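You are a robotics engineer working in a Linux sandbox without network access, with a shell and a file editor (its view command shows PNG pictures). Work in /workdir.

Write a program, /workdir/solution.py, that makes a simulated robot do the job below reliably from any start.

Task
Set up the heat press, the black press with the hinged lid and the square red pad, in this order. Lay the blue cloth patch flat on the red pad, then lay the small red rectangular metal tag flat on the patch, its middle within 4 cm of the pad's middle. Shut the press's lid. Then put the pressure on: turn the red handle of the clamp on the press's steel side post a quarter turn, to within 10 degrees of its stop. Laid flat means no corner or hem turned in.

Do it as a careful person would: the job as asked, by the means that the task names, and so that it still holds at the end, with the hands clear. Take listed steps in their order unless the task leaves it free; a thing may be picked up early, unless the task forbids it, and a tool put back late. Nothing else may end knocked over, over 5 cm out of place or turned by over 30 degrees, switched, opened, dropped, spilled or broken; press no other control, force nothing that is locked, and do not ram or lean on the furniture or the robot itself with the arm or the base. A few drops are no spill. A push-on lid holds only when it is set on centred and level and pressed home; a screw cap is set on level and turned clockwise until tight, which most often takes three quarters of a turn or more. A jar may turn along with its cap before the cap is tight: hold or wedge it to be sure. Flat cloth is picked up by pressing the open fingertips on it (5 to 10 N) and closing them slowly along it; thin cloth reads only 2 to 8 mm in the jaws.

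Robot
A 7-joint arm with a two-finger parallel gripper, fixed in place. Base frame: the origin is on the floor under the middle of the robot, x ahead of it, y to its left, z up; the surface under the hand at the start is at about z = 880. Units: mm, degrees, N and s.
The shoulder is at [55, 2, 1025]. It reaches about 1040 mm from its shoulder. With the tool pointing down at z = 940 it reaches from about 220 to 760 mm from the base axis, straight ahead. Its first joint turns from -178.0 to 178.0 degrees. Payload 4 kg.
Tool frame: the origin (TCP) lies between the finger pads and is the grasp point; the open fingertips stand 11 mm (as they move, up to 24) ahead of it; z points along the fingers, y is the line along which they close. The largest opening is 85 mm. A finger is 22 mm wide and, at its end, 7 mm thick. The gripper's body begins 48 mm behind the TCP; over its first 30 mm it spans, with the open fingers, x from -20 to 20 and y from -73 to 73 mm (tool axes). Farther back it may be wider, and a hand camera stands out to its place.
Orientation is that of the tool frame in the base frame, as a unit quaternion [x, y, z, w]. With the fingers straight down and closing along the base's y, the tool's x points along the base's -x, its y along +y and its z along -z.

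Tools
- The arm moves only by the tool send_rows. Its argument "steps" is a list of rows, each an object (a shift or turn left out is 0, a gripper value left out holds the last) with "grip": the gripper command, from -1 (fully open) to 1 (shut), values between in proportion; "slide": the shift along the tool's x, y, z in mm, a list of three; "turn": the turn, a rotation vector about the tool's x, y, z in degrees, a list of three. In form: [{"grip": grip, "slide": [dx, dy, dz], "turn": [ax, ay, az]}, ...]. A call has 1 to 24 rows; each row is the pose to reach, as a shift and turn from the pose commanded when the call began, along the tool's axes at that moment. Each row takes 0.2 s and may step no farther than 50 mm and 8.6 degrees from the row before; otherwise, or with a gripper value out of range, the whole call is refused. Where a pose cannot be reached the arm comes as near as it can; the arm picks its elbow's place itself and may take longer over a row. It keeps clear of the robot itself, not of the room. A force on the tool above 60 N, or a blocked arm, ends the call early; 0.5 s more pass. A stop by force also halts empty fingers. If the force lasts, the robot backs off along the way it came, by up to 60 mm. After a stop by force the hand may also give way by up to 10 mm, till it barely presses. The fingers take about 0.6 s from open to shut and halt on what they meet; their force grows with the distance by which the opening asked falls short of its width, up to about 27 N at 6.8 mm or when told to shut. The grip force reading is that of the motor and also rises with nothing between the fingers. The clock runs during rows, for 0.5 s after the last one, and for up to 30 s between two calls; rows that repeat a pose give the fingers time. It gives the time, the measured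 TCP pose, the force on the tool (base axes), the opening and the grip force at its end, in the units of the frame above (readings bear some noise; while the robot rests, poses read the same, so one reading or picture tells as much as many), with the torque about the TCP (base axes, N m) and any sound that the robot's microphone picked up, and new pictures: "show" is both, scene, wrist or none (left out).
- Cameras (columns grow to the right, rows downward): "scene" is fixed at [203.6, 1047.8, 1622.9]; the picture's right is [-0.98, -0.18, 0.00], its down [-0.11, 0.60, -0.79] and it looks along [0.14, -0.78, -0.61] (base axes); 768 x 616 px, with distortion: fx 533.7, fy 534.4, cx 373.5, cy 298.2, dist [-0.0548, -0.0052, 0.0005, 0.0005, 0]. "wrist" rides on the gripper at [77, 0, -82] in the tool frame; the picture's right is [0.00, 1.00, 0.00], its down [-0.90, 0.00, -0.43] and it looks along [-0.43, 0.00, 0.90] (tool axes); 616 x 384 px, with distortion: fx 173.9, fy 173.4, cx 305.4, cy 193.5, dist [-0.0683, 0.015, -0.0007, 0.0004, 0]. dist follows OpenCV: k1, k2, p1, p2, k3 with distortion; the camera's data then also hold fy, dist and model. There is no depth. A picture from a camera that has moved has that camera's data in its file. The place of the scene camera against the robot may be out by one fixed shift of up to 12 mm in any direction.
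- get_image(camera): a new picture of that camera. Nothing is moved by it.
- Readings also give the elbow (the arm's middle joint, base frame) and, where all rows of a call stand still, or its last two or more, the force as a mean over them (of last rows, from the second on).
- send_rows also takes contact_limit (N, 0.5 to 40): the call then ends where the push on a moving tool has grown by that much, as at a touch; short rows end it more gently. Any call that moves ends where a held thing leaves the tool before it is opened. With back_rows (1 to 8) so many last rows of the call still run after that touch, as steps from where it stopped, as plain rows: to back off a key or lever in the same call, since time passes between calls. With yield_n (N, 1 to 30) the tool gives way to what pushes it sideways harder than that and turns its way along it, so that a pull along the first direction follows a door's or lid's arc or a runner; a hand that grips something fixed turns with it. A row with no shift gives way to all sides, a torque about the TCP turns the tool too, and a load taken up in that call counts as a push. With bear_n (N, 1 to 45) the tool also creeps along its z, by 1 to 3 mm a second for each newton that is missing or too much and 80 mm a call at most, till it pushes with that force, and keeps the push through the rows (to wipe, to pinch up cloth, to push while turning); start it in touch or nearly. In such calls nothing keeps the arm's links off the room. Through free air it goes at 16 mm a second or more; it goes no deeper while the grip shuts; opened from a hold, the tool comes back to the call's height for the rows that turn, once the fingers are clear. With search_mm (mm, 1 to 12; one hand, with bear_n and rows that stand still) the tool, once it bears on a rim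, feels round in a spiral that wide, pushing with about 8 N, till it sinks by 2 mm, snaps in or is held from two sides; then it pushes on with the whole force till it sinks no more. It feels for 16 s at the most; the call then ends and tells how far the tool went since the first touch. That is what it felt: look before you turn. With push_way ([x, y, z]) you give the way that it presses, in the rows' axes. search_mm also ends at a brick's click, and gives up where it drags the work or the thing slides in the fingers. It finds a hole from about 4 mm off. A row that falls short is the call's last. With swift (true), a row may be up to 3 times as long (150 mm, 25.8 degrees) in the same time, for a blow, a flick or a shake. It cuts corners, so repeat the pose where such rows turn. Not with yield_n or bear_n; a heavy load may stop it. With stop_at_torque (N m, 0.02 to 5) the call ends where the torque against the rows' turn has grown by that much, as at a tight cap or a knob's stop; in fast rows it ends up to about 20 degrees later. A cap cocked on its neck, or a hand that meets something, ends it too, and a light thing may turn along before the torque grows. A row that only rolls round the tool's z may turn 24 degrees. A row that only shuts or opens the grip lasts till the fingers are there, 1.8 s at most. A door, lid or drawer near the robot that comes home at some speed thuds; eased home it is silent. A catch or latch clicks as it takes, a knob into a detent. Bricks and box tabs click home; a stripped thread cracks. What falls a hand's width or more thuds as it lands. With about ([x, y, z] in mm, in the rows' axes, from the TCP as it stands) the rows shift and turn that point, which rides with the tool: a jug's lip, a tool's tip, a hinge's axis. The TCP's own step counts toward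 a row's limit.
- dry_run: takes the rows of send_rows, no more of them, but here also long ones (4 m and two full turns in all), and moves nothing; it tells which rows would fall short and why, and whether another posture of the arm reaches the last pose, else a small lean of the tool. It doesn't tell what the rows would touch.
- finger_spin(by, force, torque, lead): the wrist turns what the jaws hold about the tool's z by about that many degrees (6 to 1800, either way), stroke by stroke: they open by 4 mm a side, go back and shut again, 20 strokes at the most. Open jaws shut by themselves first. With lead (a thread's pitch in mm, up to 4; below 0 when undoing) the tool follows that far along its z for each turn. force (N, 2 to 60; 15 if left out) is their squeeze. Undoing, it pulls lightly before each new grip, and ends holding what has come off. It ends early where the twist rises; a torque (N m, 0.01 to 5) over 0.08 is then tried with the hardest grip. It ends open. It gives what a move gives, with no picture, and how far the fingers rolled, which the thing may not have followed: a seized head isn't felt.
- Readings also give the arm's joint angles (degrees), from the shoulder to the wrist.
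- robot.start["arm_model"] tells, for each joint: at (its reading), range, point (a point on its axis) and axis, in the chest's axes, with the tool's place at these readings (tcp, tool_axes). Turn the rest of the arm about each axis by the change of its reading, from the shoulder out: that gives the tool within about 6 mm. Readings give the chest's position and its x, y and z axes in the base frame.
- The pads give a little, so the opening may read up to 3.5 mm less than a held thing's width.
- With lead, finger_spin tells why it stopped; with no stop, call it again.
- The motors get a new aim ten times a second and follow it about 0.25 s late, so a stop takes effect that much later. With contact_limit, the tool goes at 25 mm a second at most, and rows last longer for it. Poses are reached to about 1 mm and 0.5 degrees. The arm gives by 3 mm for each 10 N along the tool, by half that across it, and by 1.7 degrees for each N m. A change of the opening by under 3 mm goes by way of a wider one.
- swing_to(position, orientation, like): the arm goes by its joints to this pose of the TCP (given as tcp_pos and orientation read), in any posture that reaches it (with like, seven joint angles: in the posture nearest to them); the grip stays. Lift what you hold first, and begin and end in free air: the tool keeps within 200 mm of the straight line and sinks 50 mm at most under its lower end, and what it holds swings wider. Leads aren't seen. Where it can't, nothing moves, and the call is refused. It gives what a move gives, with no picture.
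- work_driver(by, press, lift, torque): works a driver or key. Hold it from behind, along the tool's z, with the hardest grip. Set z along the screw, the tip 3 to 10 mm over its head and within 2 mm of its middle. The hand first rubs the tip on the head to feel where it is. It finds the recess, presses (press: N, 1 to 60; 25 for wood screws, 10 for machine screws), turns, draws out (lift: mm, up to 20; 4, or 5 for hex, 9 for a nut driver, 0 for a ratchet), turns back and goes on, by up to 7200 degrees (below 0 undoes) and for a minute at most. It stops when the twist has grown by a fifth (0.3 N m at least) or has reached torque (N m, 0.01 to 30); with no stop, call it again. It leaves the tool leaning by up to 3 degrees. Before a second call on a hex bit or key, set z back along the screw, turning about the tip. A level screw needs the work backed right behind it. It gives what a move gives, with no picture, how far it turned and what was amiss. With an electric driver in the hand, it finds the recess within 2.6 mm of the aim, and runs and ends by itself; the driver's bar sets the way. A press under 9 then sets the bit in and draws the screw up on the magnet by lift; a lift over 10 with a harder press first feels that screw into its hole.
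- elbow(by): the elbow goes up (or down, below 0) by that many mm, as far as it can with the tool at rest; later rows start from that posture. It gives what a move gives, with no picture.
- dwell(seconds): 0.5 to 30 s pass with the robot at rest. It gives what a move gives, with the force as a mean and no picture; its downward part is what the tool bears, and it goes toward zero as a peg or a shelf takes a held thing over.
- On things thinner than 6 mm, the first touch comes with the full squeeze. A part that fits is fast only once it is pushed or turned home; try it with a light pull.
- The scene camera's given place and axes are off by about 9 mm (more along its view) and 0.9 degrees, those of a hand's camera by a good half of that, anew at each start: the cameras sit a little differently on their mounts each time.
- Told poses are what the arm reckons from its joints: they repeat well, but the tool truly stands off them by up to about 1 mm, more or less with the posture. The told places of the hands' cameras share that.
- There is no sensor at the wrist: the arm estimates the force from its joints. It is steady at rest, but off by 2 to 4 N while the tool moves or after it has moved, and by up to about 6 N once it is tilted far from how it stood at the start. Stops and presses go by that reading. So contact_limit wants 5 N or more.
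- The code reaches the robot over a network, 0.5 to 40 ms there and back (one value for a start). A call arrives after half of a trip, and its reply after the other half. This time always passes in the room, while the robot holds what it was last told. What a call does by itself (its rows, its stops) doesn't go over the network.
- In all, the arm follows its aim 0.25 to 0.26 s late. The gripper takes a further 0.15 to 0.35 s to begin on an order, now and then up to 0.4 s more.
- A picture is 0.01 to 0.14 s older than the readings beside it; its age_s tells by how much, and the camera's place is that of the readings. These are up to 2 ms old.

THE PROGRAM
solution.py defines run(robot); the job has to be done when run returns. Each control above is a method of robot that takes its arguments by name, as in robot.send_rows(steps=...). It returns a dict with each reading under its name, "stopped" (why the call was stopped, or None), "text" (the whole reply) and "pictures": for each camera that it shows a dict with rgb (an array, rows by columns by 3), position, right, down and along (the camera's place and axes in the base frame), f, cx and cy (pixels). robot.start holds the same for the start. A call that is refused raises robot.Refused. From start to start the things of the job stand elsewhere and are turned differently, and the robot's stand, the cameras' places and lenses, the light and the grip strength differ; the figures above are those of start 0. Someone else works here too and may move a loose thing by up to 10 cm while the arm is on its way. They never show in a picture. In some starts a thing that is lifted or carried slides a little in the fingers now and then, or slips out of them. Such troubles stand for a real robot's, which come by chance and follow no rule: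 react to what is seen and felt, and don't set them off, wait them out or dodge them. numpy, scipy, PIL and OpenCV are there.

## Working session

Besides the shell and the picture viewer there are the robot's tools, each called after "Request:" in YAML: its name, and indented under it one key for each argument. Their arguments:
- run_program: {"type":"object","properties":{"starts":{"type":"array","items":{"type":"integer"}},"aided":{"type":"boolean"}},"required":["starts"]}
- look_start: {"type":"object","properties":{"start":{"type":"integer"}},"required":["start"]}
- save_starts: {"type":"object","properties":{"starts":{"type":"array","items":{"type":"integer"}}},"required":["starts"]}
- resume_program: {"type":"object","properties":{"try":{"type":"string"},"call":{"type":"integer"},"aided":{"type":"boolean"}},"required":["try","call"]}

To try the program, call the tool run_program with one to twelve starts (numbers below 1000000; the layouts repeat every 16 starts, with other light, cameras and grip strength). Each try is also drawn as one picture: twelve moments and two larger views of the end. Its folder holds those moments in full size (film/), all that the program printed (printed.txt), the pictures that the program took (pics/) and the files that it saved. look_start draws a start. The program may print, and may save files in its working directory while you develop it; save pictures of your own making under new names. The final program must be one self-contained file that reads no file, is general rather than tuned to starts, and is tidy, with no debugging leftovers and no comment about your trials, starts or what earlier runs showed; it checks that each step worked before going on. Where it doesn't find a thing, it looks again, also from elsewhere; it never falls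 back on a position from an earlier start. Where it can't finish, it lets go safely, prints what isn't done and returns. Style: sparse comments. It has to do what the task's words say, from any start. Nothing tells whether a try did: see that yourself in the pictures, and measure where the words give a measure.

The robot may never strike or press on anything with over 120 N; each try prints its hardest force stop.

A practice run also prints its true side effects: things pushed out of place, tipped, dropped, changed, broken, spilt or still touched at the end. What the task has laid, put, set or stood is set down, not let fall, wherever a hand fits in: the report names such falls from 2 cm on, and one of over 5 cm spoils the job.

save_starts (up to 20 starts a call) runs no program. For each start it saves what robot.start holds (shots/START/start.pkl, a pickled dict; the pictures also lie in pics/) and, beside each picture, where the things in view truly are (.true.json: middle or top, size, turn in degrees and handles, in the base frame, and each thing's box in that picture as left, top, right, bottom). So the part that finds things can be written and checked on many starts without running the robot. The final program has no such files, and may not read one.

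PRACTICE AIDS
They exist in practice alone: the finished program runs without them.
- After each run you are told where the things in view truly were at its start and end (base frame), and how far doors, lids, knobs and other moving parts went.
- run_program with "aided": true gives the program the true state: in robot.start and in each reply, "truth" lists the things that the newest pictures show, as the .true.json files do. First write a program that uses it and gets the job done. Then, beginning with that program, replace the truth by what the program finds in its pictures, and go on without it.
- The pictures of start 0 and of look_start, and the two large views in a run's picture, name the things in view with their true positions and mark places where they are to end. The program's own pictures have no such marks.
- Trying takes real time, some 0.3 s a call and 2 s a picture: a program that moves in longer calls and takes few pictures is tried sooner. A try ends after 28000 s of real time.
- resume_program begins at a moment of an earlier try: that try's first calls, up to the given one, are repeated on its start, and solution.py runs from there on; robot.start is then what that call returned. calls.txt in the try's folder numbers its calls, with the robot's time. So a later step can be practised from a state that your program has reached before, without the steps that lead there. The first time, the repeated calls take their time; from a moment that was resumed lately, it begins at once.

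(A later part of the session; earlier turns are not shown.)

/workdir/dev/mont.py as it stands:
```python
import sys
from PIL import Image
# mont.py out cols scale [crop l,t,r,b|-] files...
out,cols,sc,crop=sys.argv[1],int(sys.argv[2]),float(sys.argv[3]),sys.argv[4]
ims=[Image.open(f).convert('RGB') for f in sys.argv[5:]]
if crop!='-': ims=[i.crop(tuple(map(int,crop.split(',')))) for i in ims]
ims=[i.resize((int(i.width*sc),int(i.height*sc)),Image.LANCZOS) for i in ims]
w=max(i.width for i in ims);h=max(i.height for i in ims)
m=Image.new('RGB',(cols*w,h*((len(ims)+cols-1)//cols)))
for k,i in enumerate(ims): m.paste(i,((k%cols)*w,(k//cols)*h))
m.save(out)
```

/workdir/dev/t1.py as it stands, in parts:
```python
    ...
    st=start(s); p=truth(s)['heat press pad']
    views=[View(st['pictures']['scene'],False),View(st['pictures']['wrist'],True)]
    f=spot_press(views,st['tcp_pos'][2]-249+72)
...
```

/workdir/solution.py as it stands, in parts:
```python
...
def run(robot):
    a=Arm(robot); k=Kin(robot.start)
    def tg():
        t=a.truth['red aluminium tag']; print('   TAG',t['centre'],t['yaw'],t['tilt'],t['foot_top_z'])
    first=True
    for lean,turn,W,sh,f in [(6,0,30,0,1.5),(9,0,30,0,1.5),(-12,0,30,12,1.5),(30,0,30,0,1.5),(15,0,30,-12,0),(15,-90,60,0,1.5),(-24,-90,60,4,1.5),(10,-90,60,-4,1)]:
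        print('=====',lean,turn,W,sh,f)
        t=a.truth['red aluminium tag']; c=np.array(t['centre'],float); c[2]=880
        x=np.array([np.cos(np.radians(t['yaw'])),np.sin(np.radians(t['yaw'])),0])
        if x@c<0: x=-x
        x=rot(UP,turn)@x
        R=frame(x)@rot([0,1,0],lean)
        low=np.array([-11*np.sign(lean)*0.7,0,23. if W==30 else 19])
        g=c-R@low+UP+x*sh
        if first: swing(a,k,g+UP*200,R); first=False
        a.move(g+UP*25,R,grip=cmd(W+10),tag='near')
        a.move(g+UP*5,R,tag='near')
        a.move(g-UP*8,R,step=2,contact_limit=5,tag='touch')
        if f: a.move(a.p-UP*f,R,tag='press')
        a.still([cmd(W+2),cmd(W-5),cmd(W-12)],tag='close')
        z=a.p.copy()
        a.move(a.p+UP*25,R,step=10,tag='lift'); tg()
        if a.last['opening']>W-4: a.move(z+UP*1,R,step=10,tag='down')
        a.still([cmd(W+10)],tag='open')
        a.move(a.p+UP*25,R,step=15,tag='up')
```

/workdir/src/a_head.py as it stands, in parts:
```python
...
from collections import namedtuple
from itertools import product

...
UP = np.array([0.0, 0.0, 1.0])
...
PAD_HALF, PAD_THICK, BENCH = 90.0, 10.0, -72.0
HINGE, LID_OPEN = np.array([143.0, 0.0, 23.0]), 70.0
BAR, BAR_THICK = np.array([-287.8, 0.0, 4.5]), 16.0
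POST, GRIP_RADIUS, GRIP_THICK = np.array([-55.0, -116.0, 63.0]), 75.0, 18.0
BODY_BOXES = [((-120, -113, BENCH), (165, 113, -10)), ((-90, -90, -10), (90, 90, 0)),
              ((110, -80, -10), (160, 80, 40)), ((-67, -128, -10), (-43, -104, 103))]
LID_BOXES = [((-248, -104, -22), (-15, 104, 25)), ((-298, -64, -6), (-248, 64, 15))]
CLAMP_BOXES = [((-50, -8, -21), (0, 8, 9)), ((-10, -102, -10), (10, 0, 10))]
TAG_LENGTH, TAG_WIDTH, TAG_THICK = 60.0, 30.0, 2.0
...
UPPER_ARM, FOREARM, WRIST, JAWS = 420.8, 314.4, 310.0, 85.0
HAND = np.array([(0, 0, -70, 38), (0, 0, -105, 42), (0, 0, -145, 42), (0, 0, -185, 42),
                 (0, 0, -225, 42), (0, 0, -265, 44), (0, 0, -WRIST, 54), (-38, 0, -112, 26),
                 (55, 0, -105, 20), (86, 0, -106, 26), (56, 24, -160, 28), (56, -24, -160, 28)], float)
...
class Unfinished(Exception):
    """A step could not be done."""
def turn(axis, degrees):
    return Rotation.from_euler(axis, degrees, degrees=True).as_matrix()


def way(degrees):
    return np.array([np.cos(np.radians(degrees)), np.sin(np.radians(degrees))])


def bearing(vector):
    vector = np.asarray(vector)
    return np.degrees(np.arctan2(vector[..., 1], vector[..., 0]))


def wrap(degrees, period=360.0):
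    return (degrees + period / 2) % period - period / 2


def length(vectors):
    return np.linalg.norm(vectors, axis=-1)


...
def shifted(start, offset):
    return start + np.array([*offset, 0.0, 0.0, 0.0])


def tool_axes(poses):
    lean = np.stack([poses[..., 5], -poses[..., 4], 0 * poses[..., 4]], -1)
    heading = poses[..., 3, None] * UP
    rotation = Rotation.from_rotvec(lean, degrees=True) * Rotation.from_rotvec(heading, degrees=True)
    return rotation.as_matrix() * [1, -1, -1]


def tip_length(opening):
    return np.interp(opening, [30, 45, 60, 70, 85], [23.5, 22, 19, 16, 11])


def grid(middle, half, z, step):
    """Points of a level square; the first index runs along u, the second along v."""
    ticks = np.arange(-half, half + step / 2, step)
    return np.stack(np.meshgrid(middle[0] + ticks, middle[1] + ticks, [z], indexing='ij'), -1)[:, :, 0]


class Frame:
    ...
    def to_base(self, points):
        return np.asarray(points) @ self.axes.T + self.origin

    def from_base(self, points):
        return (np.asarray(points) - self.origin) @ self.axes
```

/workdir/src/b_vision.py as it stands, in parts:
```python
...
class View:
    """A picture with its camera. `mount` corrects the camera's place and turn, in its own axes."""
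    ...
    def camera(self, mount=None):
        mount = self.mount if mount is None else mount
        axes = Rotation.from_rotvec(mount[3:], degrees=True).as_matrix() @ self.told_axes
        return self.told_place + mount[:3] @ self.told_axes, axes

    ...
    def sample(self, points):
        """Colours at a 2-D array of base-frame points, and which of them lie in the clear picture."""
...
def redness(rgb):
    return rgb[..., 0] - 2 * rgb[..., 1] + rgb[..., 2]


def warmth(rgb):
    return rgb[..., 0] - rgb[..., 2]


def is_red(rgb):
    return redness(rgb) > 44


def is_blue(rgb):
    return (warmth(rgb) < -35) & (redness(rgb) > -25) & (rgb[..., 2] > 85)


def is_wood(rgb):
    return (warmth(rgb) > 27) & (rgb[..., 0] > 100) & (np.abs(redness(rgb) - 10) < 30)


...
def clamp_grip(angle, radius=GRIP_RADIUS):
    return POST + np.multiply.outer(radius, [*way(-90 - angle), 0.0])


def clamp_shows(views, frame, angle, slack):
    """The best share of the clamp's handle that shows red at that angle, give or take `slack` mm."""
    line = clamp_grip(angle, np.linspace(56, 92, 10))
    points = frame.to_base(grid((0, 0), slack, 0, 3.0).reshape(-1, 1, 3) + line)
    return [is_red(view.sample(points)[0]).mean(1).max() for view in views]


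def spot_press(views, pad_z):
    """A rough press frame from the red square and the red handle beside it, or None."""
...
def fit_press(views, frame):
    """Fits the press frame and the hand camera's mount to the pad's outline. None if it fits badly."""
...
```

```bash
cd /workdir; cat >> src/b_vision.py <<'E'
Patch = namedtuple('Patch', 'middle yaw outline area diagonals z')
Tag = namedtuple('Tag', 'middle yaw z')


def outlines(mask, points):
    """The outlines (in mm) of a mask's blobs."""
    mask = cv2.morphologyEx(np.uint8(mask), cv2.MORPH_OPEN, np.ones((3, 3)))
    contours, _ = cv2.findContours(mask, cv2.RETR_EXTERNAL, cv2.CHAIN_APPROX_NONE)
    return [np.float32(points[c[:, 0, 1], c[:, 0, 0], :2]) for c in contours if len(c) > 20]


def middle_of(outline):
    moments = cv2.moments(outline)
    return np.array([moments['m10'], moments['m01']]) / max(moments['m00'], 1e-6)


def corners_of(outline):
    """The largest four-cornered figure within an outline."""
    corners = cv2.boxPoints(cv2.minAreaRect(outline))
    for index in range(12):
        side = corners[(index + 1) % 4] - corners[(index - 1) % 4]
        outward = np.array([side[1], -side[0]])
        outward *= np.sign(outward @ (corners[index % 4] - corners.mean(0)))
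        corners[index % 4] = outline[np.argmax(outline @ outward)]
    return corners


def over_press(points, margin=0.0):
    low, high = np.array(BODY_BOXES[0])[:, :2]
    return ((points[..., :2] > low - margin) & (points[..., :2] < high + margin)).all(-1)


def see_patch(view, frame, middle, half, z, step=0.5):
    """The largest blue blob of a cloth's size that lies at height z, or None."""
    points = grid(middle, half, z + 2.5, step)
    rgb, _ = view.sample(frame.to_base(points))
    blue = is_blue(rgb)
    if blue.any():
        cloth = np.median(rgb[blue], axis=0)
        rim = ndimage.binary_dilation(blue, iterations=int(6 / step) + 1)
        around = np.median(rgb[rim & ~blue], axis=0)
        blue = rim & (warmth(rgb) < (warmth(cloth) + max(warmth(around), 0)) / 2)
    blobs = [blob for blob in outlines(blue, points) if 1200 < cv2.contourArea(blob) < 16000]
    if not blobs:
        return None
    outline = max(blobs, key=cv2.contourArea)
    corners = corners_of(outline)
    return Patch(middle_of(outline), cv2.minAreaRect(outline)[2], outline, cv2.contourArea(outline),
                 np.sort(length(corners[:2] - corners[2:])), z)


def see_tags(view, frame, middle, half, z, step=0.5, slack=5.0):
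    """Red rectangles of the tag's size that lie at height z, the likeliest first."""
    points = grid(middle, half, z + TAG_THICK, step)
    rgb, _ = view.sample(frame.to_base(points))
    level, found = redness(rgb), []
    labels, _ = ndimage.label(is_red(rgb))
    for label, box in enumerate(ndimage.find_objects(labels), 1):
        blob = labels[box] == label
        if not 500 < blob.sum() * step ** 2 < 5000:
            continue
        blob &= level[box] > (np.percentile(level[box][blob], 60) + 10) / 2
        found += [tag_from(outline, z, step) for outline in outlines(blob, points[box])]
    return [tag for error, tag in sorted(found, key=lambda entry: entry[0]) if error < slack]


def tag_from(outline, z, step):
    """How far (mm) an outline is from the tag's shape, and the tag that it would be."""
    (u, v), size, yaw = cv2.minAreaRect(outline)
    short, long = np.sort(size) + step
    fill = cv2.contourArea(outline) / max(size[0] * size[1], 1)
    error = max(abs(long - TAG_LENGTH), abs(short - TAG_WIDTH), 60 * (0.92 - fill))
    print('  red', np.round([u, v, long, short, yaw], 1), round(fill, 2))  #D
    return error, Tag(np.array([u, v]), yaw if size[0] > size[1] else yaw + 90, z)


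E
cat > src/c_motion.py <<'E'
# Moving

def box_distance(points, boxes):
    low, high = np.moveaxis(np.array(boxes, float), 1, 0)
    beyond = np.maximum(low - points[..., None, :], points[..., None, :] - high)
    return (length(beyond.clip(0)) + beyond.max(-1).clip(None, 0)).min(-1)


class Room:
    """What the arm keeps clear of. Beside the press, ground not seen to be bare counts as a tall machine."""
    STEP, TALL = 6.0, BENCH + 370

    def __init__(self, shoulder):
        self.shoulder, self.lid, self.clamp = shoulder, LID_OPEN, 0.0
        self.ground = grid((0, 0), 900, BENCH, self.STEP)
        self.bare = (self.ground[..., 0] < -110) | over_press(self.ground, 45)
        self.to_machines = ndimage.distance_transform_edt(self.bare) * self.STEP

    def learn(self, view, frame):
        rgb, _ = view.sample(frame.to_base(self.ground))
        wood = is_wood(rgb)
        near = length(self.ground[..., :2] - frame.from_base(view.camera()[0])[:2]) < 450
        if (wood & near).any():
            wood &= warmth(rgb) > 0.55 * np.median(warmth(rgb)[wood & near])
        self.bare |= ndimage.binary_opening((wood | is_red(rgb) | is_blue(rgb)) & near, iterations=2)
        machines = ndimage.binary_opening(~self.bare, iterations=2)
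        self.to_machines = ndimage.distance_transform_edt(~machines) * self.STEP

    def arm_shape(self, poses):
        """Tool axes, wrist and (raised) elbow, and how far the poses are within the arm's limits."""
        axes = tool_axes(poses)
        wrist = poses[:, :3] - WRIST * axes[:, :, 2]
        reach = length(wrist - self.shoulder)[:, None]
        out = (wrist - self.shoulder) / reach
        up = UP - out * out[:, 2:]
        along = np.minimum((UPPER_ARM ** 2 - FOREARM ** 2 + reach ** 2) / (2 * reach), UPPER_ARM)
        elbow = self.shoulder + out * along + up / length(up)[:, None] * np.sqrt(UPPER_ARM ** 2 - along ** 2)
        forearm = np.einsum('ni,nij->nj', wrist - elbow, axes)
        bend = np.degrees(np.arctan2(length(forearm[:, :2]), forearm[:, 2]))
        spare = np.min([724 - reach[:, 0], reach[:, 0] - 280, 4 * (112 - bend), 4 * (bend - 12),
                        4 * (160 - np.abs(bearing(forearm)))], axis=0)
        return axes, wrist, elbow, spare

    def gaps(self, poses, opening, load=()):
        """For each pose the least gap between arm and room, and the room left within the arm's limits."""
        axes, wrist, elbow, spare = self.arm_shape(poses)
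        half = opening / 2
        jaws = [(0, side * y, z, radius) for side in (-1, 1)
                for y, z, radius in ((half + 2, 8, 12), (half + 8, -18, 15), (half / 2 + 30, -50, 22))]
        spheres = np.vstack([HAND, jaws, *load])
        points = poses[:, None, :3] + np.einsum('nij,sj->nsi', axes, spheres[:, :3])
        forearm = wrist[:, None] + (elbow - wrist)[:, None] * np.linspace(0.15, 1, 7)[:, None]
        points, radii = np.hstack([points, forearm]), np.append(spheres[:, 3], [48] * 7)
        cells = np.round((points[..., :2] - self.ground[0, 0, :2]) / self.STEP).astype(int)
        cells = cells.clip(0, len(self.ground) - 1)
        machines = np.hypot(self.to_machines[cells[..., 0], cells[..., 1]], (points[..., 2] - self.TALL).clip(0))
        low = np.minimum(box_distance(points, BODY_BOXES), points[..., 2] - BENCH)
        low[:, :len(spheres)] += np.where(spheres[:, 2] > -30, 14, 0)
        distance = np.min([machines, low, box_distance((points - HINGE) @ turn('y', self.lid), LID_BOXES),
                           box_distance((points - POST) @ turn('z', -self.clamp), CLAMP_BOXES)], axis=0)
        return (distance - radii).min(1), spare

    def risk(self, poses, opening, load=()):
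        gap, spare = self.gaps(np.atleast_2d(poses), opening, load)
        return ((36 - gap).clip(0) / 12) ** 2 + (-gap).clip(0) + (spare < 0) * (60 - spare)


class Arm:
    def __init__(self, robot, frame):
        self.robot, self.frame, self.reading = robot, frame, robot.start
        self.shoulder = np.array(robot.start['chest position']) + np.array(
            robot.start['arm_model']['point'][1]) @ np.array(robot.start['chest axes'])
        self.room, self.load = None, ()

    @property
    def opening(self):
        return self.reading['opening']

    @property
    def axes(self):
        return self.frame.axes.T @ Rotation.from_quat(self.reading['orientation']).as_matrix()

    @property
    def pose(self):
        axes = self.axes
        lean = way(bearing(axes[:, 2])) * np.degrees(np.arccos(np.clip(-axes[2, 2], -1, 1)))
        upright = Rotation.from_rotvec([-lean[1], lean[0], 0], degrees=True).apply(axes[:, 0])
        return self.unwound(pose(self.frame.from_base(self.reading['tcp_pos']), bearing(upright), lean))

    def unwound(self, goal):
        """The same pose with its heading counted so that the camera never swings past the robot's side."""
        outward = bearing(goal[:3] - WRIST * tool_axes(goal)[:, 2] - self.frame.from_base(self.shoulder))
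        return pose(goal[:3], outward + wrap(goal[3] - outward), goal[4:])

    def send(self, poses, openings=None, **options):
        """Runs one row for each pose. Tells whether the arm went through without a stop."""
        poses = np.atleast_2d(poses)
        grips = None if openings is None else np.broadcast_to(1 - 2 * np.divide(openings, JAWS), len(poses))
        for first in range(0, len(poses), 24):
            here, axes, rows = self.pose[:3], self.axes, []
            for index, goal in enumerate(poses[first:first + 24], first):
                rows.append({'slide': ((goal[:3] - here) @ axes).tolist(),
                             'turn': Rotation.from_matrix(axes.T @ tool_axes(goal)).as_rotvec(degrees=True).tolist()})
                if grips is not None:
                    rows[-1]['grip'] = float(np.clip(grips[index], -1, 1))
            self.reading = self.robot.send_rows(steps=rows, **options)
            if self.reading['stopped']:
                return False
        return True

    def jaws(self, *openings, **options):
        rows = [{'grip': float(np.clip(1 - 2 * opening / JAWS, -1, 1))} for opening in openings]
        self.reading = self.robot.send_rows(steps=rows, **options)

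    @staticmethod
    def between(stations, step):
        poses = [stations[0]]
        for start, goal in zip(stations, stations[1:]):
            change = goal - start
            count = int(np.ceil(max(length(change[:3]) / step, (abs(change[3]) + length(change[4:])) / 7.5) - 0.01))
            poses += [start + change * (index + 1) / count for index in range(count)]
        return np.array(poses[1:] or [stations[-1]])

    def line(self, *goals, step=25.0, opening=None, **options):
        return self.send(self.between([self.pose, *map(self.unwound, goals)], step), opening, **options)

    def route(self, start, goal, opening):
        """Stations of the safest short way, over the top or round the front of the press."""
        def price(stations):
            poses = self.between(stations, 25)
            return 0.25 * len(poses) + self.room.risk(poses, opening, self.load).sum()

        top, routes = max(start[2], goal[2]), [[start, goal]]
        for height, front in product((top, top + 45, top + 110), (np.inf, -130, -190, -250)):
            raised = [pose((*end[:2], height), end[3], end[4:]) for end in (start, goal)]
            ahead = [pose((min(end[0], front), *end[1:3]), end[3], end[4:]) for end in raised]
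            routes += [[start, *ahead, goal], [start, raised[0], *ahead, raised[1], goal]]
        return min(routes, key=price)

    def travel(self, goal, opening=None, step=36.0):
        """Goes to a pose round the obstacles, feeling its way where the room is tight."""
        width = max(self.opening, opening or 0)
        poses = self.between(self.route(self.pose, self.unwound(goal), width), step)
        tight = self.room.gaps(poses, width, self.load)[0] < 10
        print('travel', goal.round(), len(poses), 'gap', self.room.gaps(poses, width, self.load)[0].round().astype(int).tolist())  #D
        cuts = np.flatnonzero(np.diff(tight)) + 1
        for part, careful in zip(np.split(poses, cuts), np.split(tight, cuts)):
            if not self.send(part, opening, **({'contact_limit': 14} if careful[0] else {})):
                return False
        here = self.pose
        print('   off', (here - self.unwound(goal)).round(1))  #D
        return length(here[:3] - goal[:3]) < 15

    def touch_down(self, goal, force=5.0):
        """Sinks to a pose that lies a little inside a surface. Tells whether something was felt."""
        return not self.line(goal, step=2.0, contact_limit=force)

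    def rise(self, height, opening=None):
        return self.line(shifted(self.pose, height * UP), step=15, opening=opening)

    def swing(self, goal):
        """Takes the posture with the elbow up, which leaves the wrist free to turn either way."""
        place = self.frame.to_base(goal[:3])
        outward = float(bearing(place - self.shoulder))
        self.reading = self.robot.swing_to(
            position=place.tolist(),
            orientation=Rotation.from_matrix(self.frame.axes @ tool_axes(goal)).as_quat().tolist(),
            like=[outward, 0, 0, 90, 0, 90, float(wrap(goal[3] + self.frame.yaw - outward))])


E
cat > src/d_job.py <<'E'
# The job

Grasp = namedtuple('Grasp', 'pose opening span lean offset')

HOME = pose((-200, -55, 200), 90)
SURVEY = [pose((-135, -55, 150), 90, (10, 0)), pose((-135, 0, 115), 0, (28, 0)), pose((-135, 55, 150), -90, (10, 0))]
OVER_PAD = pose((-50, -52, 80), 90, (15, 0))
PINCH, HEM = 30.0, 7.0


def tip_at(point, heading, lean, tip):
    """The pose that puts a point of the hand (tool frame) at a point of the room."""
    goal = pose(point, heading, lean)
    return shifted(goal, -tool_axes(goal) @ tip)


def backed(goal, distance):
    return shifted(goal, -distance * tool_axes(goal)[:, 2])


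def lid_pose(angle):
    return backed(pose(HINGE + turn('y', angle) @ BAR, 90, (20 + 25 * angle / LID_OPEN, 0)), 3)


def clamp_pose(angle):
    return pose(clamp_grip(angle) + 6 * UP, 90 - angle)


class Job:
    def __init__(self, robot):
        self.robot, self.mount = robot, np.zeros(6)
        self.arm = Arm(robot, Frame((0, 0, robot.start['tcp_pos'][2] - 249 - BENCH), 0.0))
        self.views = [View(picture, name == 'wrist') for name, picture in robot.start['pictures'].items()]
        self.flat_patch = None

    @property
    def frame(self):
        return self.arm.frame

    @property
    def room(self):
        return self.arm.room

    def look(self, camera='wrist'):
        picture = self.robot.get_image(camera=camera)['pictures'][camera]
        view = View(picture, True, self.mount) if camera == 'wrist' else View(picture, False)
        if view.on_hand and self.room:
            self.room.learn(view, self.frame)
        self.views.append(view)
        return view

    def go(self, goal, opening=None):
        """Travels with an empty hand; after a touch it backs off and tries once more."""
        for _ in range(2):
            if self.arm.travel(goal, opening):
                return
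            self.arm.line(backed(self.arm.pose, 30), step=10, contact_limit=20)
        raise Unfinished('the way was blocked')

    def look_from(self, goal, opening=None):
        self.go(goal, opening)
        return self.look()

    def look_at(self, point, z, height=150.0):
        """A picture from above a point, from the safest pose near at hand that has it in view."""
        here, choices = self.arm.pose, []
        for heading, back, aside, lean in product(range(0, 360, 30), (35, 85), (0, 50, 100), (0, 15, 30)):
            place = point - back * way(heading) - (aside, 0)
            outward = way(bearing(place - self.room.shoulder[:2]))
            goal = self.arm.unwound(pose((*place, z + height), heading, lean * outward))
            u, v, depth = (np.append(point, z) - goal[:3]) @ tool_axes(goal) - (77, 0, -82)
            if -0.42 < u / depth < 0.15:
                choices.append((goal, abs(goal[3] - here[3]) / 60 + abs(v) / 40 + lean / 30))
        goals, prices = map(np.array, zip(*choices))
        return self.look_from(goals[np.argmin(prices + self.room.risk(goals, self.arm.opening))])

    def sweep(self):
        """Pictures of the bench on both sides of the press."""
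        yield self.look('scene')
        for v in (120, 260, 400, -60, -200, -340):
            goal = pose((-210, v, 170), 90 * np.sign(v), (0, 20 * v / 400))
            if self.room.risk(goal, self.arm.opening)[0] < 10:
                yield self.look_from(goal)

    def find_press(self):
        arm, pad_z = self.arm, self.frame.origin[2]
        frame, start = spot_press(self.views, pad_z), arm.pose
        for side in (40, -40):
            if frame is None:
                place = 310 * way(bearing(start[:2]) + side)
                arm.line(pose((*place, start[2] + 80), start[3] + side), contact_limit=15)
                frame = spot_press([self.look(), self.look('scene')], pad_z)
        if frame is None:
            raise Unfinished('the press was not found')
        arm.frame = frame
        start = arm.pose
        if start[0] > -160:
            arm.line(pose((HOME[0], start[1], HOME[2]), start[3], start[4:]))
        arm.swing(HOME)
        for shift in (0, -25, 25):
            arm.frame = spot_press([self.look()], pad_z) or arm.frame
            arm.room = Room(self.frame.from_base(arm.shoulder))
            views = [self.look_from(shifted(goal, (-abs(shift), shift, 0))) for goal in SURVEY[::-1]]
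            frame = fit_press(views, self.frame)
            if frame and max(clamp_shows(views, frame, 0, 6)) > 0.7:
                break
        else:
            raise Unfinished('the press could not be measured')
        arm.frame, self.mount = frame, views[0].mount
        arm.room = Room(frame.from_base(arm.shoulder))
        for view in self.views:
            if view.on_hand:
                view.mount = self.mount
                arm.room.learn(view, frame)
        check_frame(self)  #D

    # The patch

    def patch_on_bench(self):
        """Finds the patch on the bench and takes a close look at it."""
        for view in chain(self.views[::-1][:6], self.sweep()):
            rough = see_patch(view, self.frame, (0, 0), 700, BENCH, 2.0)
            for _ in range(2):
                if rough is not None:
                    patch = see_patch(self.look_at(rough.middle, BENCH, 110), self.frame, rough.middle, 190, BENCH)
                    if patch is not None and length(patch.middle - rough.middle) < 30:
                        return patch
                    rough = patch
        raise Unfinished('the blue patch was not found')

    def lies_flat(self, patch):
        print('  patch', patch.middle.round(1), patch.area, patch.diagonals, 'ref', self.flat_patch.area, self.flat_patch.diagonals)  #D
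        return (patch.area > 0.95 * self.flat_patch.area and (patch.diagonals > self.flat_patch.diagonals - 6).all()
                and length(patch.middle) < 38 and np.abs(patch.outline).max() < PAD_HALF - 2)

    def pinch_pose(self, patch):
        """Fingertips on the cloth just inside an edge, closing square to it."""
        choices = []
        for inward in patch.yaw + np.arange(0, 360, 90):
            offsets = patch.outline - patch.middle
            depth = -(offsets[np.abs(offsets @ way(inward + 90)) < 11] @ way(inward)).min()
            place = patch.middle - (depth - HEM - PINCH / 2) * way(inward)
            goal = self.arm.unwound(pose((*place, patch.z + 3 + tip_length(PINCH)), inward + 90))
            price = self.room.risk([goal, shifted(goal, 40 * UP)], PINCH).sum() + abs(wrap(inward)) / 15
            choices.append((price, goal))
        return min(choices, key=lambda choice: choice[0])[1]

    def pick_patch(self, patch):
        arm, goal = self.arm, self.pinch_pose(patch)
        view = self.look_from(shifted(goal, 75 * UP), PINCH)
        again = see_patch(view, self.frame, patch.middle, 150, patch.z)
        if again is None or length(again.middle - patch.middle) > 6:
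            return False
        arm.line(shifted(goal, 8 * UP))
        if not arm.touch_down(shifted(goal, -12 * UP), 6):
            return False
        print('  touch', (arm.pose - goal).round(1))  #D
        arm.jaws(PINCH, PINCH, *np.linspace(PINCH, 0, 10), 0, 0, bear_n=7)
        here = arm.pose
        top = pose((*(here[:2] + 25 * way(here[3] - 90)), here[2] + 90), here[3])
        arm.line(top, step=15)
        return arm.opening > 1.2

    def lay_patch(self, patch):
        """Hangs the patch over the pad and draws it backwards while sinking, so that it unrolls."""
        arm, tip = self.arm, np.array([0, 0, 24.0])
        path = [tip_at((u, 0, z), 90, (lean, 0), tip) for u, z, lean in
                ((-22, 100, 25), (20, 65, 30), (2, 40, 20), (-23, 19, 4))]
        if self.pick_patch(patch):
            arm.load = [(0, 0, 45, 30), (0, 0, 65, 30)]
            arrived = arm.travel(path[0], step=26)
            arm.load = ()
            if arrived and arm.opening > 1.2:
                arm.line(path[1])
                arm.line(*path[2:], step=5)
        self.let_go(70)

    # The tag

    def tag_on_bench(self):
        """Finds the tag on the bench and takes a close look at it."""
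        checked = []
        for view in chain(self.views[::-1][:1], [self.look('scene')], self.sweep()):
            for rough in see_tags(view, self.frame, (0, 0), 800, BENCH, 2.0, slack=13):
                if over_press(rough.middle) or self.hides(view, rough.middle) or any(length(rough.middle - c) < 20 for c in checked):
                    continue
                close = self.look_at(rough.middle, BENCH)
                tags = see_tags(close, self.frame, rough.middle, 170, BENCH)
                if tags:
                    return tags[0], close
                checked.append(rough.middle)
        raise Unfinished('the red tag was not found')

    def hides(self, view, point):
        """Whether the press, whose pad, switch and handle are red too, is in the line of sight."""
        eye, point = self.frame.from_base(view.camera()[0]), np.append(point, BENCH)
        ray = point + np.linspace(0, 1, 200)[:, None] * (eye - point)
        return min(box_distance(ray, BODY_BOXES).min(),
                   box_distance(ray - POST, CLAMP_BOXES).min() - (0 if view.on_hand else 25)) < 5

    def setting_poses(self, grasp, middle):
        """Poses that would set the held tag down level, with a price for each."""
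        spots = [middle + (u, 0) for u in (8, 0, -10)]
        goals = np.array([self.arm.unwound(tip_at((*spot, 4), heading, grasp.lean * way(heading), grasp.offset))
                          for spot in spots for heading in range(0, 360, 15)])
        prices = (self.room.risk(goals + [0, 0, 15, 0, 0, 0], grasp.opening) + self.room.risk(goals + [0, 0, 45, 0, 0, 0], grasp.opening)
                  + np.abs(goals[:, 3] - grasp.pose[3]) / 90 + np.repeat([length(spot - middle / 2) / 12 for spot in spots], 24))
        return goals, prices

    def plan_grasp(self, tag, view, failed):
        """The hand leans about its closing line, so that a corner of each finger reaches down beside the tag."""
        points = grid(tag.middle, 80, tag.z, 1.0)
        rgb, seen = view.sample(self.frame.to_base(points))
        offsets = points[..., :2] - tag.middle
        on_tag = (np.abs(offsets @ way(tag.yaw)) < TAG_LENGTH / 2 + 3) & (np.abs(offsets @ way(tag.yaw + 90)) < TAG_WIDTH / 2 + 3)
        cluttered = ndimage.binary_opening(seen & ~is_wood(rgb) & ~on_tag, iterations=2) & (tag.z == BENCH)
        choices = []
        for quarter, lean, side, gap in product(range(4), (14, 19, 24, 29, 35), (1, -1), (7, 4)):
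            heading, span = tag.yaw + 90 * quarter, (TAG_WIDTH, TAG_LENGTH)[quarter % 2]
            for shift in (0,) if quarter % 2 else (0, -10, 10):
                lever = lean * side * way(heading)
                place = np.append(tag.middle + shift * way(heading), tag.z + 1)
                goal = self.arm.unwound(tip_at(place, heading, lever, (-8 * side, 0, tip_length(span))))
                along, across = (offsets @ way(heading) - shift) * side, np.abs(offsets @ way(heading + 90))
                under = (along > -9) & (along < 21) & (across > span / 2) & (across < span / 2 + gap + 11)
                price = (self.room.risk([shifted(goal, 12 * UP), backed(goal, 85)], span + 2 * gap).sum()
                         + (cluttered & under).sum() / 6 + (lean / 14) ** 2 + quarter % 2 + abs(shift) / 8 + 4 / gap
                         + 8 * sum(length(goal[:3] - old[:3]) < 6 and abs(goal[3] - old[3]) < 20 for old in failed))
                offset = (np.append(tag.middle, tag.z + 1) - goal[:3]) @ tool_axes(goal)
                choices.append((price, Grasp(goal, span + 2 * gap, span, lean * side, offset)))
        choices = sorted(choices, key=lambda choice: choice[0])[:16]
        print('  grasps', [(round(p, 1), round(g.pose[3]), g.lean, g.opening, round(self.setting_poses(g, np.zeros(2))[1].min(), 1)) for p, g in choices[:5]])  #D
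        price, grasp = min(choices, key=lambda choice: choice[0] + self.setting_poses(choice[1], np.zeros(2))[1].min())
        if self.room.gaps(grasp.pose[None], grasp.opening)[1][0] < -15:
            raise Unfinished('the red tag is out of reach')
        return grasp

    def pick_tag(self, tag, view, failed):
        arm = self.arm
        for _ in range(3):
            grasp = self.plan_grasp(tag, view, failed)
            view = self.look_from(backed(grasp.pose, 85), grasp.opening)
            tags = see_tags(view, self.frame, tag.middle, 150, tag.z)
            if not tags:
                return None
            moved, turned = tags[0].middle - tag.middle, wrap(tags[0].yaw - tag.yaw, 180)
            tag = tags[0]
            check_tag(self, tag)  #D
            if length(moved) < 6 and abs(turned) < 6:
                break
        else:
            return None
        heading = grasp.pose[3] + turned
        goal = tip_at((*tag.middle, tag.z + 1), heading, grasp.lean * way(heading), grasp.offset)
        failed.append(goal)
        clear = self.room.gaps(np.array([backed(goal, 45), backed(goal, 15)]), grasp.opening)[0].min() > 10
        if not arm.line(backed(shifted(goal, 8 * UP), 12), shifted(goal, 8 * UP), step=15, **({} if clear else {'contact_limit': 12})):
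            return None
        if not arm.touch_down(shifted(goal, -12 * UP)):
            return None
        print('  touch', (arm.pose - goal).round(1))  #D
        if grasp.span == TAG_WIDTH:
            arm.line(shifted(arm.pose, -1.5 * UP))
        arm.jaws(grasp.span + 2, grasp.span - 5, grasp.span - 12)
        arm.rise(22)
        return grasp if self.holds(grasp.span) else None

    def holds(self, width):
        return abs(self.arm.opening - width + 1) < 4

    def lay_tag(self, patch, failed):
        arm = self.arm
        grasp = self.pick_tag(*self.tag_on_bench(), failed)
        if grasp:
            failed.pop()
            goals, prices = self.setting_poses(grasp, patch.middle)
            goal = goals[prices.argmin()]
            arm.load = [(*(grasp.offset - (0, 0, 12)), 26)]
            arrived = arm.travel(shifted(goal, 30 * UP), step=24)
            arm.load = ()
            if arrived and self.holds(grasp.span):
                arm.line(shifted(goal, 9 * UP), step=10)
                arm.touch_down(shifted(goal, -10 * UP))
                print('  touch', (arm.pose - goal).round(1))  #D
        self.let_go(arm.opening + 12)

    def tag_lies_on(self, patch, view):
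        points = grid(patch.middle, 80, 3 + TAG_THICK, 0.5)
        rgb, _ = view.sample(self.frame.to_base(points))
        cloth = np.zeros(points.shape[:2], np.uint8)
        hull = cv2.convexHull((patch.outline - points[0, 0, :2])[:, ::-1].astype(np.float32) / 0.5)
        cv2.fillConvexPoly(cloth, np.int32(hull), 1)
        tags = [tag_from(outline, 3, 0.5) for outline in outlines((warmth(rgb) > 10) & is_red(rgb) & (cloth > 0), points)]
        return any(error < 6 and length(tag.middle) < 34 for error, tag in tags)

    def load_pad(self):
        patch, failed = self.patch_on_bench(), []
        self.flat_patch = patch
        for _ in range(12):
            if patch.z == 0 and self.lies_flat(patch):
                self.lay_tag(patch, failed)
            else:
                self.lay_patch(patch)
            view = self.look_from(OVER_PAD)
            patch = see_patch(view, self.frame, (0, 0), 115, 0.0)
            if patch is None:
                patch = self.patch_on_bench()
            elif self.lies_flat(patch) and self.tag_lies_on(patch, view):
                return
        raise Unfinished('they would not lie right')

    # The lid and the clamp

    def shut_lid(self):
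        arm = self.arm
        self.go(backed(lid_pose(LID_OPEN), 80), 42)
        arm.line(lid_pose(LID_OPEN), step=10, contact_limit=15)
        arm.jaws(0, 0)
        if not self.holds(BAR_THICK):
            raise Unfinished('the lid\'s handle was missed')
        arm.send([lid_pose(angle) for angle in np.arange(LID_OPEN - 2, 7, -2)])
        arm.send([lid_pose(angle) for angle in np.arange(7, -1.6, -0.4)], contact_limit=9)
        self.room.lid = 0.0
        self.let_go(36)

    def turn_clamp(self):
        arm = self.arm
        self.go(shifted(clamp_pose(0), 70 * UP), 45)
        arm.line(clamp_pose(0), step=10, contact_limit=15)
        arm.jaws(0, 0)
        arm.send([clamp_pose(angle) for angle in np.arange(3, 92, 4)])
        self.room.clamp = 90.0
        self.let_go(45)
        arm.rise(60)
        self.look()

    def let_go(self, opening):
        self.arm.jaws(opening, opening, opening)
        self.arm.line(backed(self.arm.pose, 45), step=15)


def run(robot):
    job = Job(robot)
    steps = [('find the press', job.find_press), ('lay the patch and the tag', job.load_pad),
             ('shut the lid', job.shut_lid), ('turn the clamp', job.turn_clamp)]
    for index, (_, step) in enumerate(steps):
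        try:
            step()
        except (Unfinished, robot.Refused) as reason:
            print(f'Not done: {"; ".join(name for name, _ in steps[index:])} ({reason}).')
            return
    print('The press is set up.')
E
sed -i 's/^from itertools import product/from itertools import chain, product/' src/a_head.py
cat > src/z_dev.py <<'E'


# ---- dev hooks
import builtins as _b, traceback as _tb, time as _time
_log = open('log.txt', 'w')
_T = {}
_F = [None]
def print(*a):
    _b.print(*a, file=_log); _log.flush()
    if a and str(a[0]).startswith(('Not done', 'The press', 'SUM', 'Traceback')): _b.print(*a)
np.set_printoptions(precision=1, suppress=True, linewidth=200)
def _truth(r):
    for t in r.get('truth', []) or []: _T[t['name']] = t
def _state():
    out = []
    if 'heat press pad' not in _T: return ''
    p = _T['heat press pad']; f = Frame(p['top'], p['yaw'] + 90)
    t = _T.get('red aluminium tag'); c = _T.get('blue cloth patch')
    if c: out.append(f"C{f.from_base(c['centre']).astype(int).tolist()}{c['lies_open']}")
    if t: out.append(f"T{f.from_base(t['centre']).astype(int).tolist()}y{t['yaw']-f.yaw:.0f}t{t['tilt']}")
    for k, n in (('L', 'heat press lid'), ('K', 'heat press clamp lever')):
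        if n in _T: out.append(f"{k}{_T[n]['now']}")
    return ' '.join(out).replace(', ', ',')
class _Proxy:
    def __init__(s, r): s._r = r; s.n = 0; s.start = r.start; s.Refused = r.Refused; s.prev = ''; _truth(r.start)
    def __getattr__(s, name):
        fn = getattr(s._r, name)
        def call(**kw):
            r = fn(**kw); s.n += 1; _truth(r); st = _state(); ch = st if st != s.prev else ''; s.prev = st
            if name == 'get_image': print(f"[{s.n}] pic {kw['camera']}", ch); return r
            extra = [l[:110] for l in r['text'].split('\n') if not l.startswith(('joints allow', 'stopped', 'mean force', 't:', 'tcp_pos', 'orientation', 'wrist_force', 'moment', 'opening', 'grip_force', 'joint angles', 'elbow', 'chest', 'truth'))]
            o = {k: v for k, v in kw.items() if k in ('contact_limit', 'bear_n')}
            print(f"[{s.n}] {name[:5]}{len(kw.get('steps', []))} {o or ''} t={r['t']:.0f} p={np.round(r['tcp_pos']).astype(int)} F={np.round(r['wrist_force']).astype(int)} o={r['opening']} q={np.round(r['joint angles']).astype(int)} {str(r['stopped'] or '')[:50]} {extra or ''} {ch}")
            return r
        return call
def check_frame(job):
    if 'heat press pad' in _T:
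        p = _T['heat press pad']; print('SUM frame err', (job.frame.origin - p['top']).round(1), round(wrap(job.frame.yaw - p['yaw'] - 90), 2), 'mount', job.mount.round(1))
def check_tag(job, tag):
    if 'red aluminium tag' in _T:
        t = _T['red aluminium tag']; print('SUM tag err', (job.frame.to_base([*tag.middle, tag.z + 1]) - t['centre']).round(1), round(wrap(tag.yaw + job.frame.yaw - t['yaw'], 180), 1))
_run = run
_Job = Job
class Job(_Job):
    def __init__(s, r): _F[0] = s; super().__init__(r)
def run(robot):
    t = _time.process_time()
    try: _run(_Proxy(robot))
    except Exception: print(_tb.format_exc())
    print('SUM end', _state(), 'cpu', round(_time.process_time() - t))
    if _F[0].room: cv2.imwrite('room.png', np.uint8(_F[0].room.to_machines.clip(0, 60) * 3 + 70 * _F[0].room.bare)[::-1, ::-1])
E
cat > dev/build.py <<'E'
import sys,re
parts=[open(f'/workdir/src/{n}.py').read() for n in ('a_head','b_vision','c_motion','d_job')]
s=''.join(parts)
if sys.argv[1]=='final': s=''.join(l for l in s.splitlines(True) if not l.rstrip().endswith('#D'))
else:
    s+=open('/workdir/src/z_dev.py').read()
    for extra in sys.argv[2:]: s+=open(extra).read()
compile(s,'solution.py','exec'); open('/workdir/solution.py','w').write(s); print(len(s.splitlines()),'lines')
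E
python3 dev/build.py dev
```

```text
903 lines
```

Request:
run_program:
  starts: [2,5]
  aided: true

```text
start 2: the program ran to its end; ended at 54 s after 26 calls; force stops 0; side effects: none; picture: runs/011_start2/film.png
truly, at the start (base frame, mm): blue cloth patch middle [274.0, 397.0, 883.0], its own corners [[224.0, 451.0, 883.0], [224.0, 352.0, 886.0], [322.0, 344.0, 884.0], [322.0, 443.0, 885.0]], 100% lying open; heat press pad top [485.0, 230.0, 952.0], turned -90.0 degrees; red aluminium tag middle [391.0, 508.0, 881.0], turned 129.0 degrees; heat press lid middle [580.0, 230.0, 1102.0], turned to 70.0 degrees (shut 0.0, open 70.0); heat press clamp lever middle [426.0, 69.0, 1014.0], turned to 0.0 degrees (shut 0.0, open 90.0); heat press clamp sleeve middle [430.0, 114.0, 1024.0], slid to -0.0 (shut 0.0, open 10.0); scrap granulator lid middle [524.0, -160.0, 1106.0], turned to -0.0 degrees (shut 0.0, open 100.0); swarf brush middle [400.0, 30.0, 897.0], turned -90.0 degrees; scrap granulator front roller middle [517.0, -160.0, 1033.0], turned to -0.0 degrees (shut 0.0, open 360.0); scrap granulator rear roller middle [542.0, -160.0, 1033.0], turned to -0.0 degrees (shut 0.0, open 360.0); heat press power switch middle [367.0, 145.0, 915.0], turned to -0.0 degrees (shut 0.0, open 24.0); red failed print middle [290.0, -125.0, 893.0], turned -88.0 degrees; heat press heat dial middle [362.0, 210.0, 917.0], turned to 0.0 degrees (shut 0.0, open 240.0); scrap granulator flake box middle [521.0, -160.0, 915.0], slid to 0.0 (shut 0.0, open 100.0); yellow failed print middle [290.0, -175.0, 893.0], turned -87.0 degrees; failed prints tray middle [290.0, -200.0, 889.0], turned -90.0 degrees
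truly, at the end (base frame, mm): blue cloth patch middle [274.0, 397.0, 883.0], its own corners [[224.0, 451.0, 883.0], [224.0, 352.0, 886.0], [322.0, 344.0, 884.0], [322.0, 443.0, 885.0]], 100% lying open; heat press pad top [485.0, 230.0, 952.0], turned -90.0 degrees; red aluminium tag middle [391.0, 508.0, 881.0], turned 129.0 degrees; heat press lid middle [580.0, 230.0, 1102.0], turned to 70.0 degrees (shut 0.0, open 70.0); heat press clamp lever middle [426.0, 69.0, 1014.0], turned to 0.0 degrees (shut 0.0, open 90.0); heat press clamp sleeve middle [430.0, 114.0, 1024.0], slid to -0.0 (shut 0.0, open 10.0); heat press heat dial middle [362.0, 210.0, 917.0], turned to 0.0 degrees (shut 0.0, open 240.0); heat press power switch middle [367.0, 145.0, 915.0], turned to -0.0 degrees (shut 0.0, open 24.0); white cloth patch middle [274.0, 267.0, 883.0], its own corners [[224.0, 321.0, 884.0], [224.0, 222.0, 883.0], [322.0, 214.0, 883.0], [323.0, 313.0, 883.0]], 100% lying open; heat press middle [510.0, 227.0, 967.0], turned -90.0 degrees; swarf brush middle [400.0, 30.0, 897.0], turned -90.0 degrees; red failed print middle [290.0, -125.0, 893.0], turned -88.0 degrees; badge press lever middle [486.0, 560.0, 1146.0], turned to -0.0 degrees (shut 0.0, open 80.0); scrap granulator lid middle [524.0, -160.0, 1106.0], turned to -0.0 degrees (shut 0.0, open 100.0); scrap granulator front roller middle [517.0, -160.0, 1033.0], turned to -0.0 degrees (shut 0.0, open 360.0); yellow failed print middle [290.0, -175.0, 893.0], turned -87.0 degrees
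truly, parts that move: heat press lid turns from 0 (shut) to 70 (open) degrees: 70 at the start, 70 to 70 on the way, 70 at the end; heat press clamp lever turns from 0 (shut) to 90 (open) degrees: 0 at the start, 0 to 0 on the way, 0 at the end; heat press clamp sleeve slides from 0 (shut) to 10 (open) mm: -0 at the start, -0 to -0 on the way, -0 at the end; scrap granulator lid turns from 0 (shut) to 100 (open) degrees: -0 at the start, -0 to -0 on the way, -0 at the end; scrap granulator front roller turns from 0 (shut) to 360 (open) degrees: -0 at the start, -0 to -0 on the way, -0 at the end; scrap granulator rear roller turns from 0 (shut) to 360 (open) degrees: -0 at the start, -0 to -0 on the way, -0 at the end; heat press power switch turns from 0 (shut) to 24 (open) degrees: -0 at the start, -0 to -0 on the way, -0 at the end; heat press heat dial turns from 0 (shut) to 240 (open) degrees: 0 at the start, 0 to 0 on the way, 0 at the end
Not done: find the press; lay the patch and the tag; shut the lid; turn the clamp (the press could not be measured).
SUM end C[-211,167,-69]1.0 T[-94,278,-71]y129t0 L70.0 K0.0 cpu 3

start 5: the program ran to its end; ended at 201 s after 134 calls; force stops 0; side effects: none; picture: runs/011_start5/film.png
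truly, at the start (base frame, mm): blue cloth patch middle [274.0, 247.0, 883.0], its own corners [[224.0, 301.0, 883.0], [224.0, 202.0, 886.0], [322.0, 194.0, 884.0], [322.0, 293.0, 885.0]], 100% lying open; heat press pad top [485.0, 80.0, 952.0], turned -90.0 degrees; red aluminium tag middle [257.0, 341.0, 881.0], turned 91.0 degrees; heat press lid middle [580.0, 80.0, 1102.0], turned to 70.0 degrees (shut 0.0, open 70.0); heat press clamp lever middle [426.0, -81.0, 1014.0], turned to 0.0 degrees (shut 0.0, open 90.0); heat press clamp sleeve middle [430.0, -36.0, 1024.0], slid to -0.0 (shut 0.0, open 10.0); scrap granulator lid middle [524.0, -310.0, 1106.0], turned to -0.0 degrees (shut 0.0, open 100.0); scrap granulator front roller middle [517.0, -310.0, 1033.0], turned to -0.0 degrees (shut 0.0, open 360.0); scrap granulator rear roller middle [542.0, -310.0, 1033.0], turned to -0.0 degrees (shut 0.0, open 360.0); swarf brush middle [400.0, -120.0, 897.0], turned -90.0 degrees; heat press power switch middle [367.0, -5.0, 915.0], turned to -0.0 degrees (shut 0.0, open 24.0); scrap granulator flake box middle [521.0, -310.0, 915.0], slid to 0.0 (shut 0.0, open 100.0); heat press middle [510.0, 77.0, 967.0], turned -90.0 degrees; heat press heat dial middle [362.0, 60.0, 917.0], turned to 0.0 degrees (shut 0.0, open 240.0); fifteen millimetre spanner middle [753.0, -100.0, 1306.0], turned -90.0 degrees; sixteen millimetre spanner middle [753.0, -200.0, 1300.0], turned -90.0 degrees
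truly, at the end (base frame, mm): blue cloth patch middle [274.0, 247.0, 883.0], its own corners [[224.0, 301.0, 883.0], [224.0, 202.0, 886.0], [322.0, 194.0, 884.0], [322.0, 293.0, 885.0]], 100% lying open; heat press pad top [485.0, 80.0, 952.0], turned -90.0 degrees; red aluminium tag middle [257.0, 341.0, 881.0], turned 91.0 degrees; heat press lid middle [580.0, 80.0, 1102.0], turned to 70.0 degrees (shut 0.0, open 70.0); heat press clamp lever middle [426.0, -81.0, 1014.0], turned to 0.0 degrees (shut 0.0, open 90.0); white cloth patch middle [274.0, 117.0, 883.0], its own corners [[224.0, 171.0, 884.0], [224.0, 72.0, 883.0], [322.0, 64.0, 883.0], [323.0, 163.0, 883.0]], 100% lying open; heat press heat dial middle [362.0, 60.0, 917.0], turned to 0.0 degrees (shut 0.0, open 240.0); teal button badge middle [300.0, 430.0, 883.0], turned -90.0 degrees; heat press power switch middle [367.0, -5.0, 915.0], turned to -0.0 degrees (shut 0.0, open 24.0); heat press middle [510.0, 77.0, 967.0], turned -90.0 degrees; heat press clamp sleeve middle [430.0, -36.0, 1024.0], slid to -0.0 (shut 0.0, open 10.0); badge press lever middle [486.0, 410.0, 1146.0], turned to -0.0 degrees (shut 0.0, open 80.0); badge press ram middle [490.0, 450.0, 1036.0], slid to -0.0 (shut 0.0, open 43.0); swarf brush middle [400.0, -120.0, 897.0], turned -90.0 degrees
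truly, parts that move: heat press lid turns from 0 (shut) to 70 (open) degrees: 70 at the start, 70 to 70 on the way, 70 at the end; heat press clamp lever turns from 0 (shut) to 90 (open) degrees: 0 at the start, 0 to 0 on the way, 0 at the end; heat press clamp sleeve slides from 0 (shut) to 10 (open) mm: -0 at the start, -0 to -0 on the way, -0 at the end; scrap granulator lid turns from 0 (shut) to 100 (open) degrees: -0 at the start, -0 to -0 on the way, -0 at the end; scrap granulator front roller turns from 0 (shut) to 360 (open) degrees: -0 at the start, -0 to -0 on the way, -0 at the end; scrap granulator rear roller turns from 0 (shut) to 360 (open) degrees: -0 at the start, -0 to -0 on the way, -0 at the end; heat press power switch turns from 0 (shut) to 24 (open) degrees: -0 at the start, -0 to -0 on the way, -0 at the end; scrap granulator flake box slides from 0 (shut) to 100 (open) mm: 0 at the start, 0 to 0 on the way, 0 at the end
SUM frame err [-13.5  -0.9  20. ] -0.14 mount [ 2.7  2.   8.4 -0.1 -0.  -0.2]
Not done: lay the patch and the tag; shut the lid; turn the clamp (they would not lie right).
SUM end C[-211,167,-69]1.0 T[-228,261,-71]y91t0 L70.0 K0.0 cpu 10
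```

```bash
cd /workdir; cut -c1-220 runs/011_start2/log.txt | head -42; ls runs/011_start2/pics; cd runs/011_start2/pics; python3 /workdir/dev/mont.py /workdir/pics/a.png 2 1 - $(ls *wrist.png | sed -n 2,5p)
```

```text
coarse score 1.2
[(0, [1.0, 1.0]), (90, [0.0, 0.0]), (-180, [0.1, 0.0]), (-90, [0.0, 0.0])]
[1] send_5  t=2 p=[ 274   -2 1152] F=[ 1  0 -2] o=85.3 q=[ -90  -29  -44   98  -21  104 -135]   C[-211,167,-69]1.0 T[-94,278,-71]y129t0 L70.0 K0.0
[2] swing0  t=13 p=[ 274  167 1152] F=[ 2 -1 -1] o=85.3 q=[34 -6 -3 92  0 93 52]   
[3] pic wrist 
coarse score 1.0
[(0, [1.0]), (90, [1.0]), (-180, [0.0]), (-90, [0.0])]
travel [-135.   55.  150.  -90.   10.    0.] 26 gap [81, 79, 79, 81, 81, 81, 81, 83, 85, 85, 93, 96, 99, 98, 94, 86, 84, 83, 82, 81, 80, 80, 80, 72, 64, 56]
[4] send_24  t=18 p=[ 328  275 1106] F=[ 0 -1 -1] o=85.3 q=[  40    6  -13   90    9   79 -130]   
[5] send_2  t=19 p=[ 334  282 1101] F=[ 0 -1 -2] o=85.3 q=[  41    7  -12   90   10   77 -145]   
   off [ 0.5 -0.9 -0.9  0.1  0.1 -0.1]
[6] pic wrist 
travel [-135.    0.  115.    0.   28.    0.] 15 gap [109, 107, 105, 104, 102, 102, 101, 107, 102, 95, 88, 81, 75, 70, 65]
[7] send_15  t=23 p=[ 332  229 1068] F=[ 0  0 -1] o=85.3 q=[ 42  -5 -17 114  26  58 -70]   
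   off [-0.5  1.1  0.6  0.1 -0.2  0.4]
[8] pic wrist 
travel [-135.  -55.  150.   90.   10.    0.] 15 gap [65, 64, 63, 64, 64, 66, 67, 68, 68, 68, 69, 70, 71, 72, 73]
[9] send_15  t=26 p=[ 333  173 1102] F=[ 1 -1 -2] o=85.3 q=[ 40  -4   2 101   7  76  51]   
   off [ 0.1 -0.4 -0.2  0.2 -0.1 -0.1]
[10] pic wrist 
fit [471.4 230.1 957.8  -0.    3.1  -1.7   7.8   0.   -0.2  -0.1] [60, 60, 60] [1.6 2.5 2.9]
fit [469.5 229.9 961.    0.    3.   -1.4   5.8  -0.   -0.2  -0.2] [60, 60, 60] [0.4 1.  4.5]
fit [469.2 229.9 960.   -0.    3.2  -2.    7.   -0.1  -0.1  -0.2] [59, 60, 60] [0.3 0.5 5.4]
[11] pic wrist 
coarse score 1.0
[(0, [1.0]), (90, [1.0]), (-180, [0.0]), (-90, [0.0])]
travel [-160.   30.  150.  -90.   10.    0.] 25 gap [68, 72, 73, 74, 74, 69, 69, 70, 71, 75, 80, 83, 87, 92, 96, 91, 94, 88, 82, 83, 79, 82, 87, 92, 94]
[12] send_24  t=32 p=[ 316  255 1102] F=[ 0 -1 -1] o=85.3 q=[  42    2  -10   95    8   77 -136]   
[13] send_1  t=33 p=[ 314  257 1102] F=[ 0 -2 -1] o=85.3 q=[  42    2  -10   95    9   77 -144]   
   off [-0.2 -0.6  0.4 -0.1  0.1 -0.1]
[14] pic wrist 
travel [-160.  -25.  115.    0.   28.    0.] 15 gap [127, 124, 116, 114, 111, 114, 113, 106, 99, 92, 85, 78, 72, 67, 61]
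[15] send_15  t=37 p=[ 314  203 1066] F=[ 0  0 -2] o=85.3 q=[ 46  -9 -12 118  25  59 -69]   
   off [ 0.3  0.4 -0.4  0.2 -0.1  0.3]
[16] pic wrist 
travel [-160.  -80.  150.   90.   10.    0.] 15 gap [59, 57, 57, 56, 57, 57, 58, 60, 61, 63, 65, 66, 68, 70, 71]
[17] send_15  t=40 p=[ 313  148 1102] F=[ 1  0 -1] o=85.3 q=[ 56 -10  16 106  10  76  48]   
   off [-1.  -0.3 -0.4 -0.1  0.3  0.2]
[18] pic wrist 
fit [469.9 227.5 957.6  -0.1   2.7  -1.8   8.4   0.   -0.2  -0.1] [60, 60, 60] [1.2 2.3 3. ]
fit [468.1 227.1 963.   -0.2   2.7   0.3   4.1  -0.1  -0.2  -0.3] [60, 60, 60] [0.6 1.5 2.3]
fit [466.8 226.9 968.6  -0.2   3.1   2.7  -0.8  -0.2  -0.1  -0.3] [59, 60, 60] [0.6 0.8 1.2]
000_scene.json
000_scene.png
000_wrist.json
000_wrist.png
004_wrist.json
004_wrist.png
008_wrist.json
008_wrist.png
010_wrist.json
010_wrist.png
013_wrist.json
013_wrist.png
014_wrist.json
014_wrist.png
018_wrist.json
018_wrist.png
020_wrist.json
020_wrist.png
023_wrist.json
023_wrist.png
024_wrist.json
024_wrist.png
028_wrist.json
028_wrist.png
030_wrist.json
030_wrist.png
033_wrist.json
033_wrist.png
```

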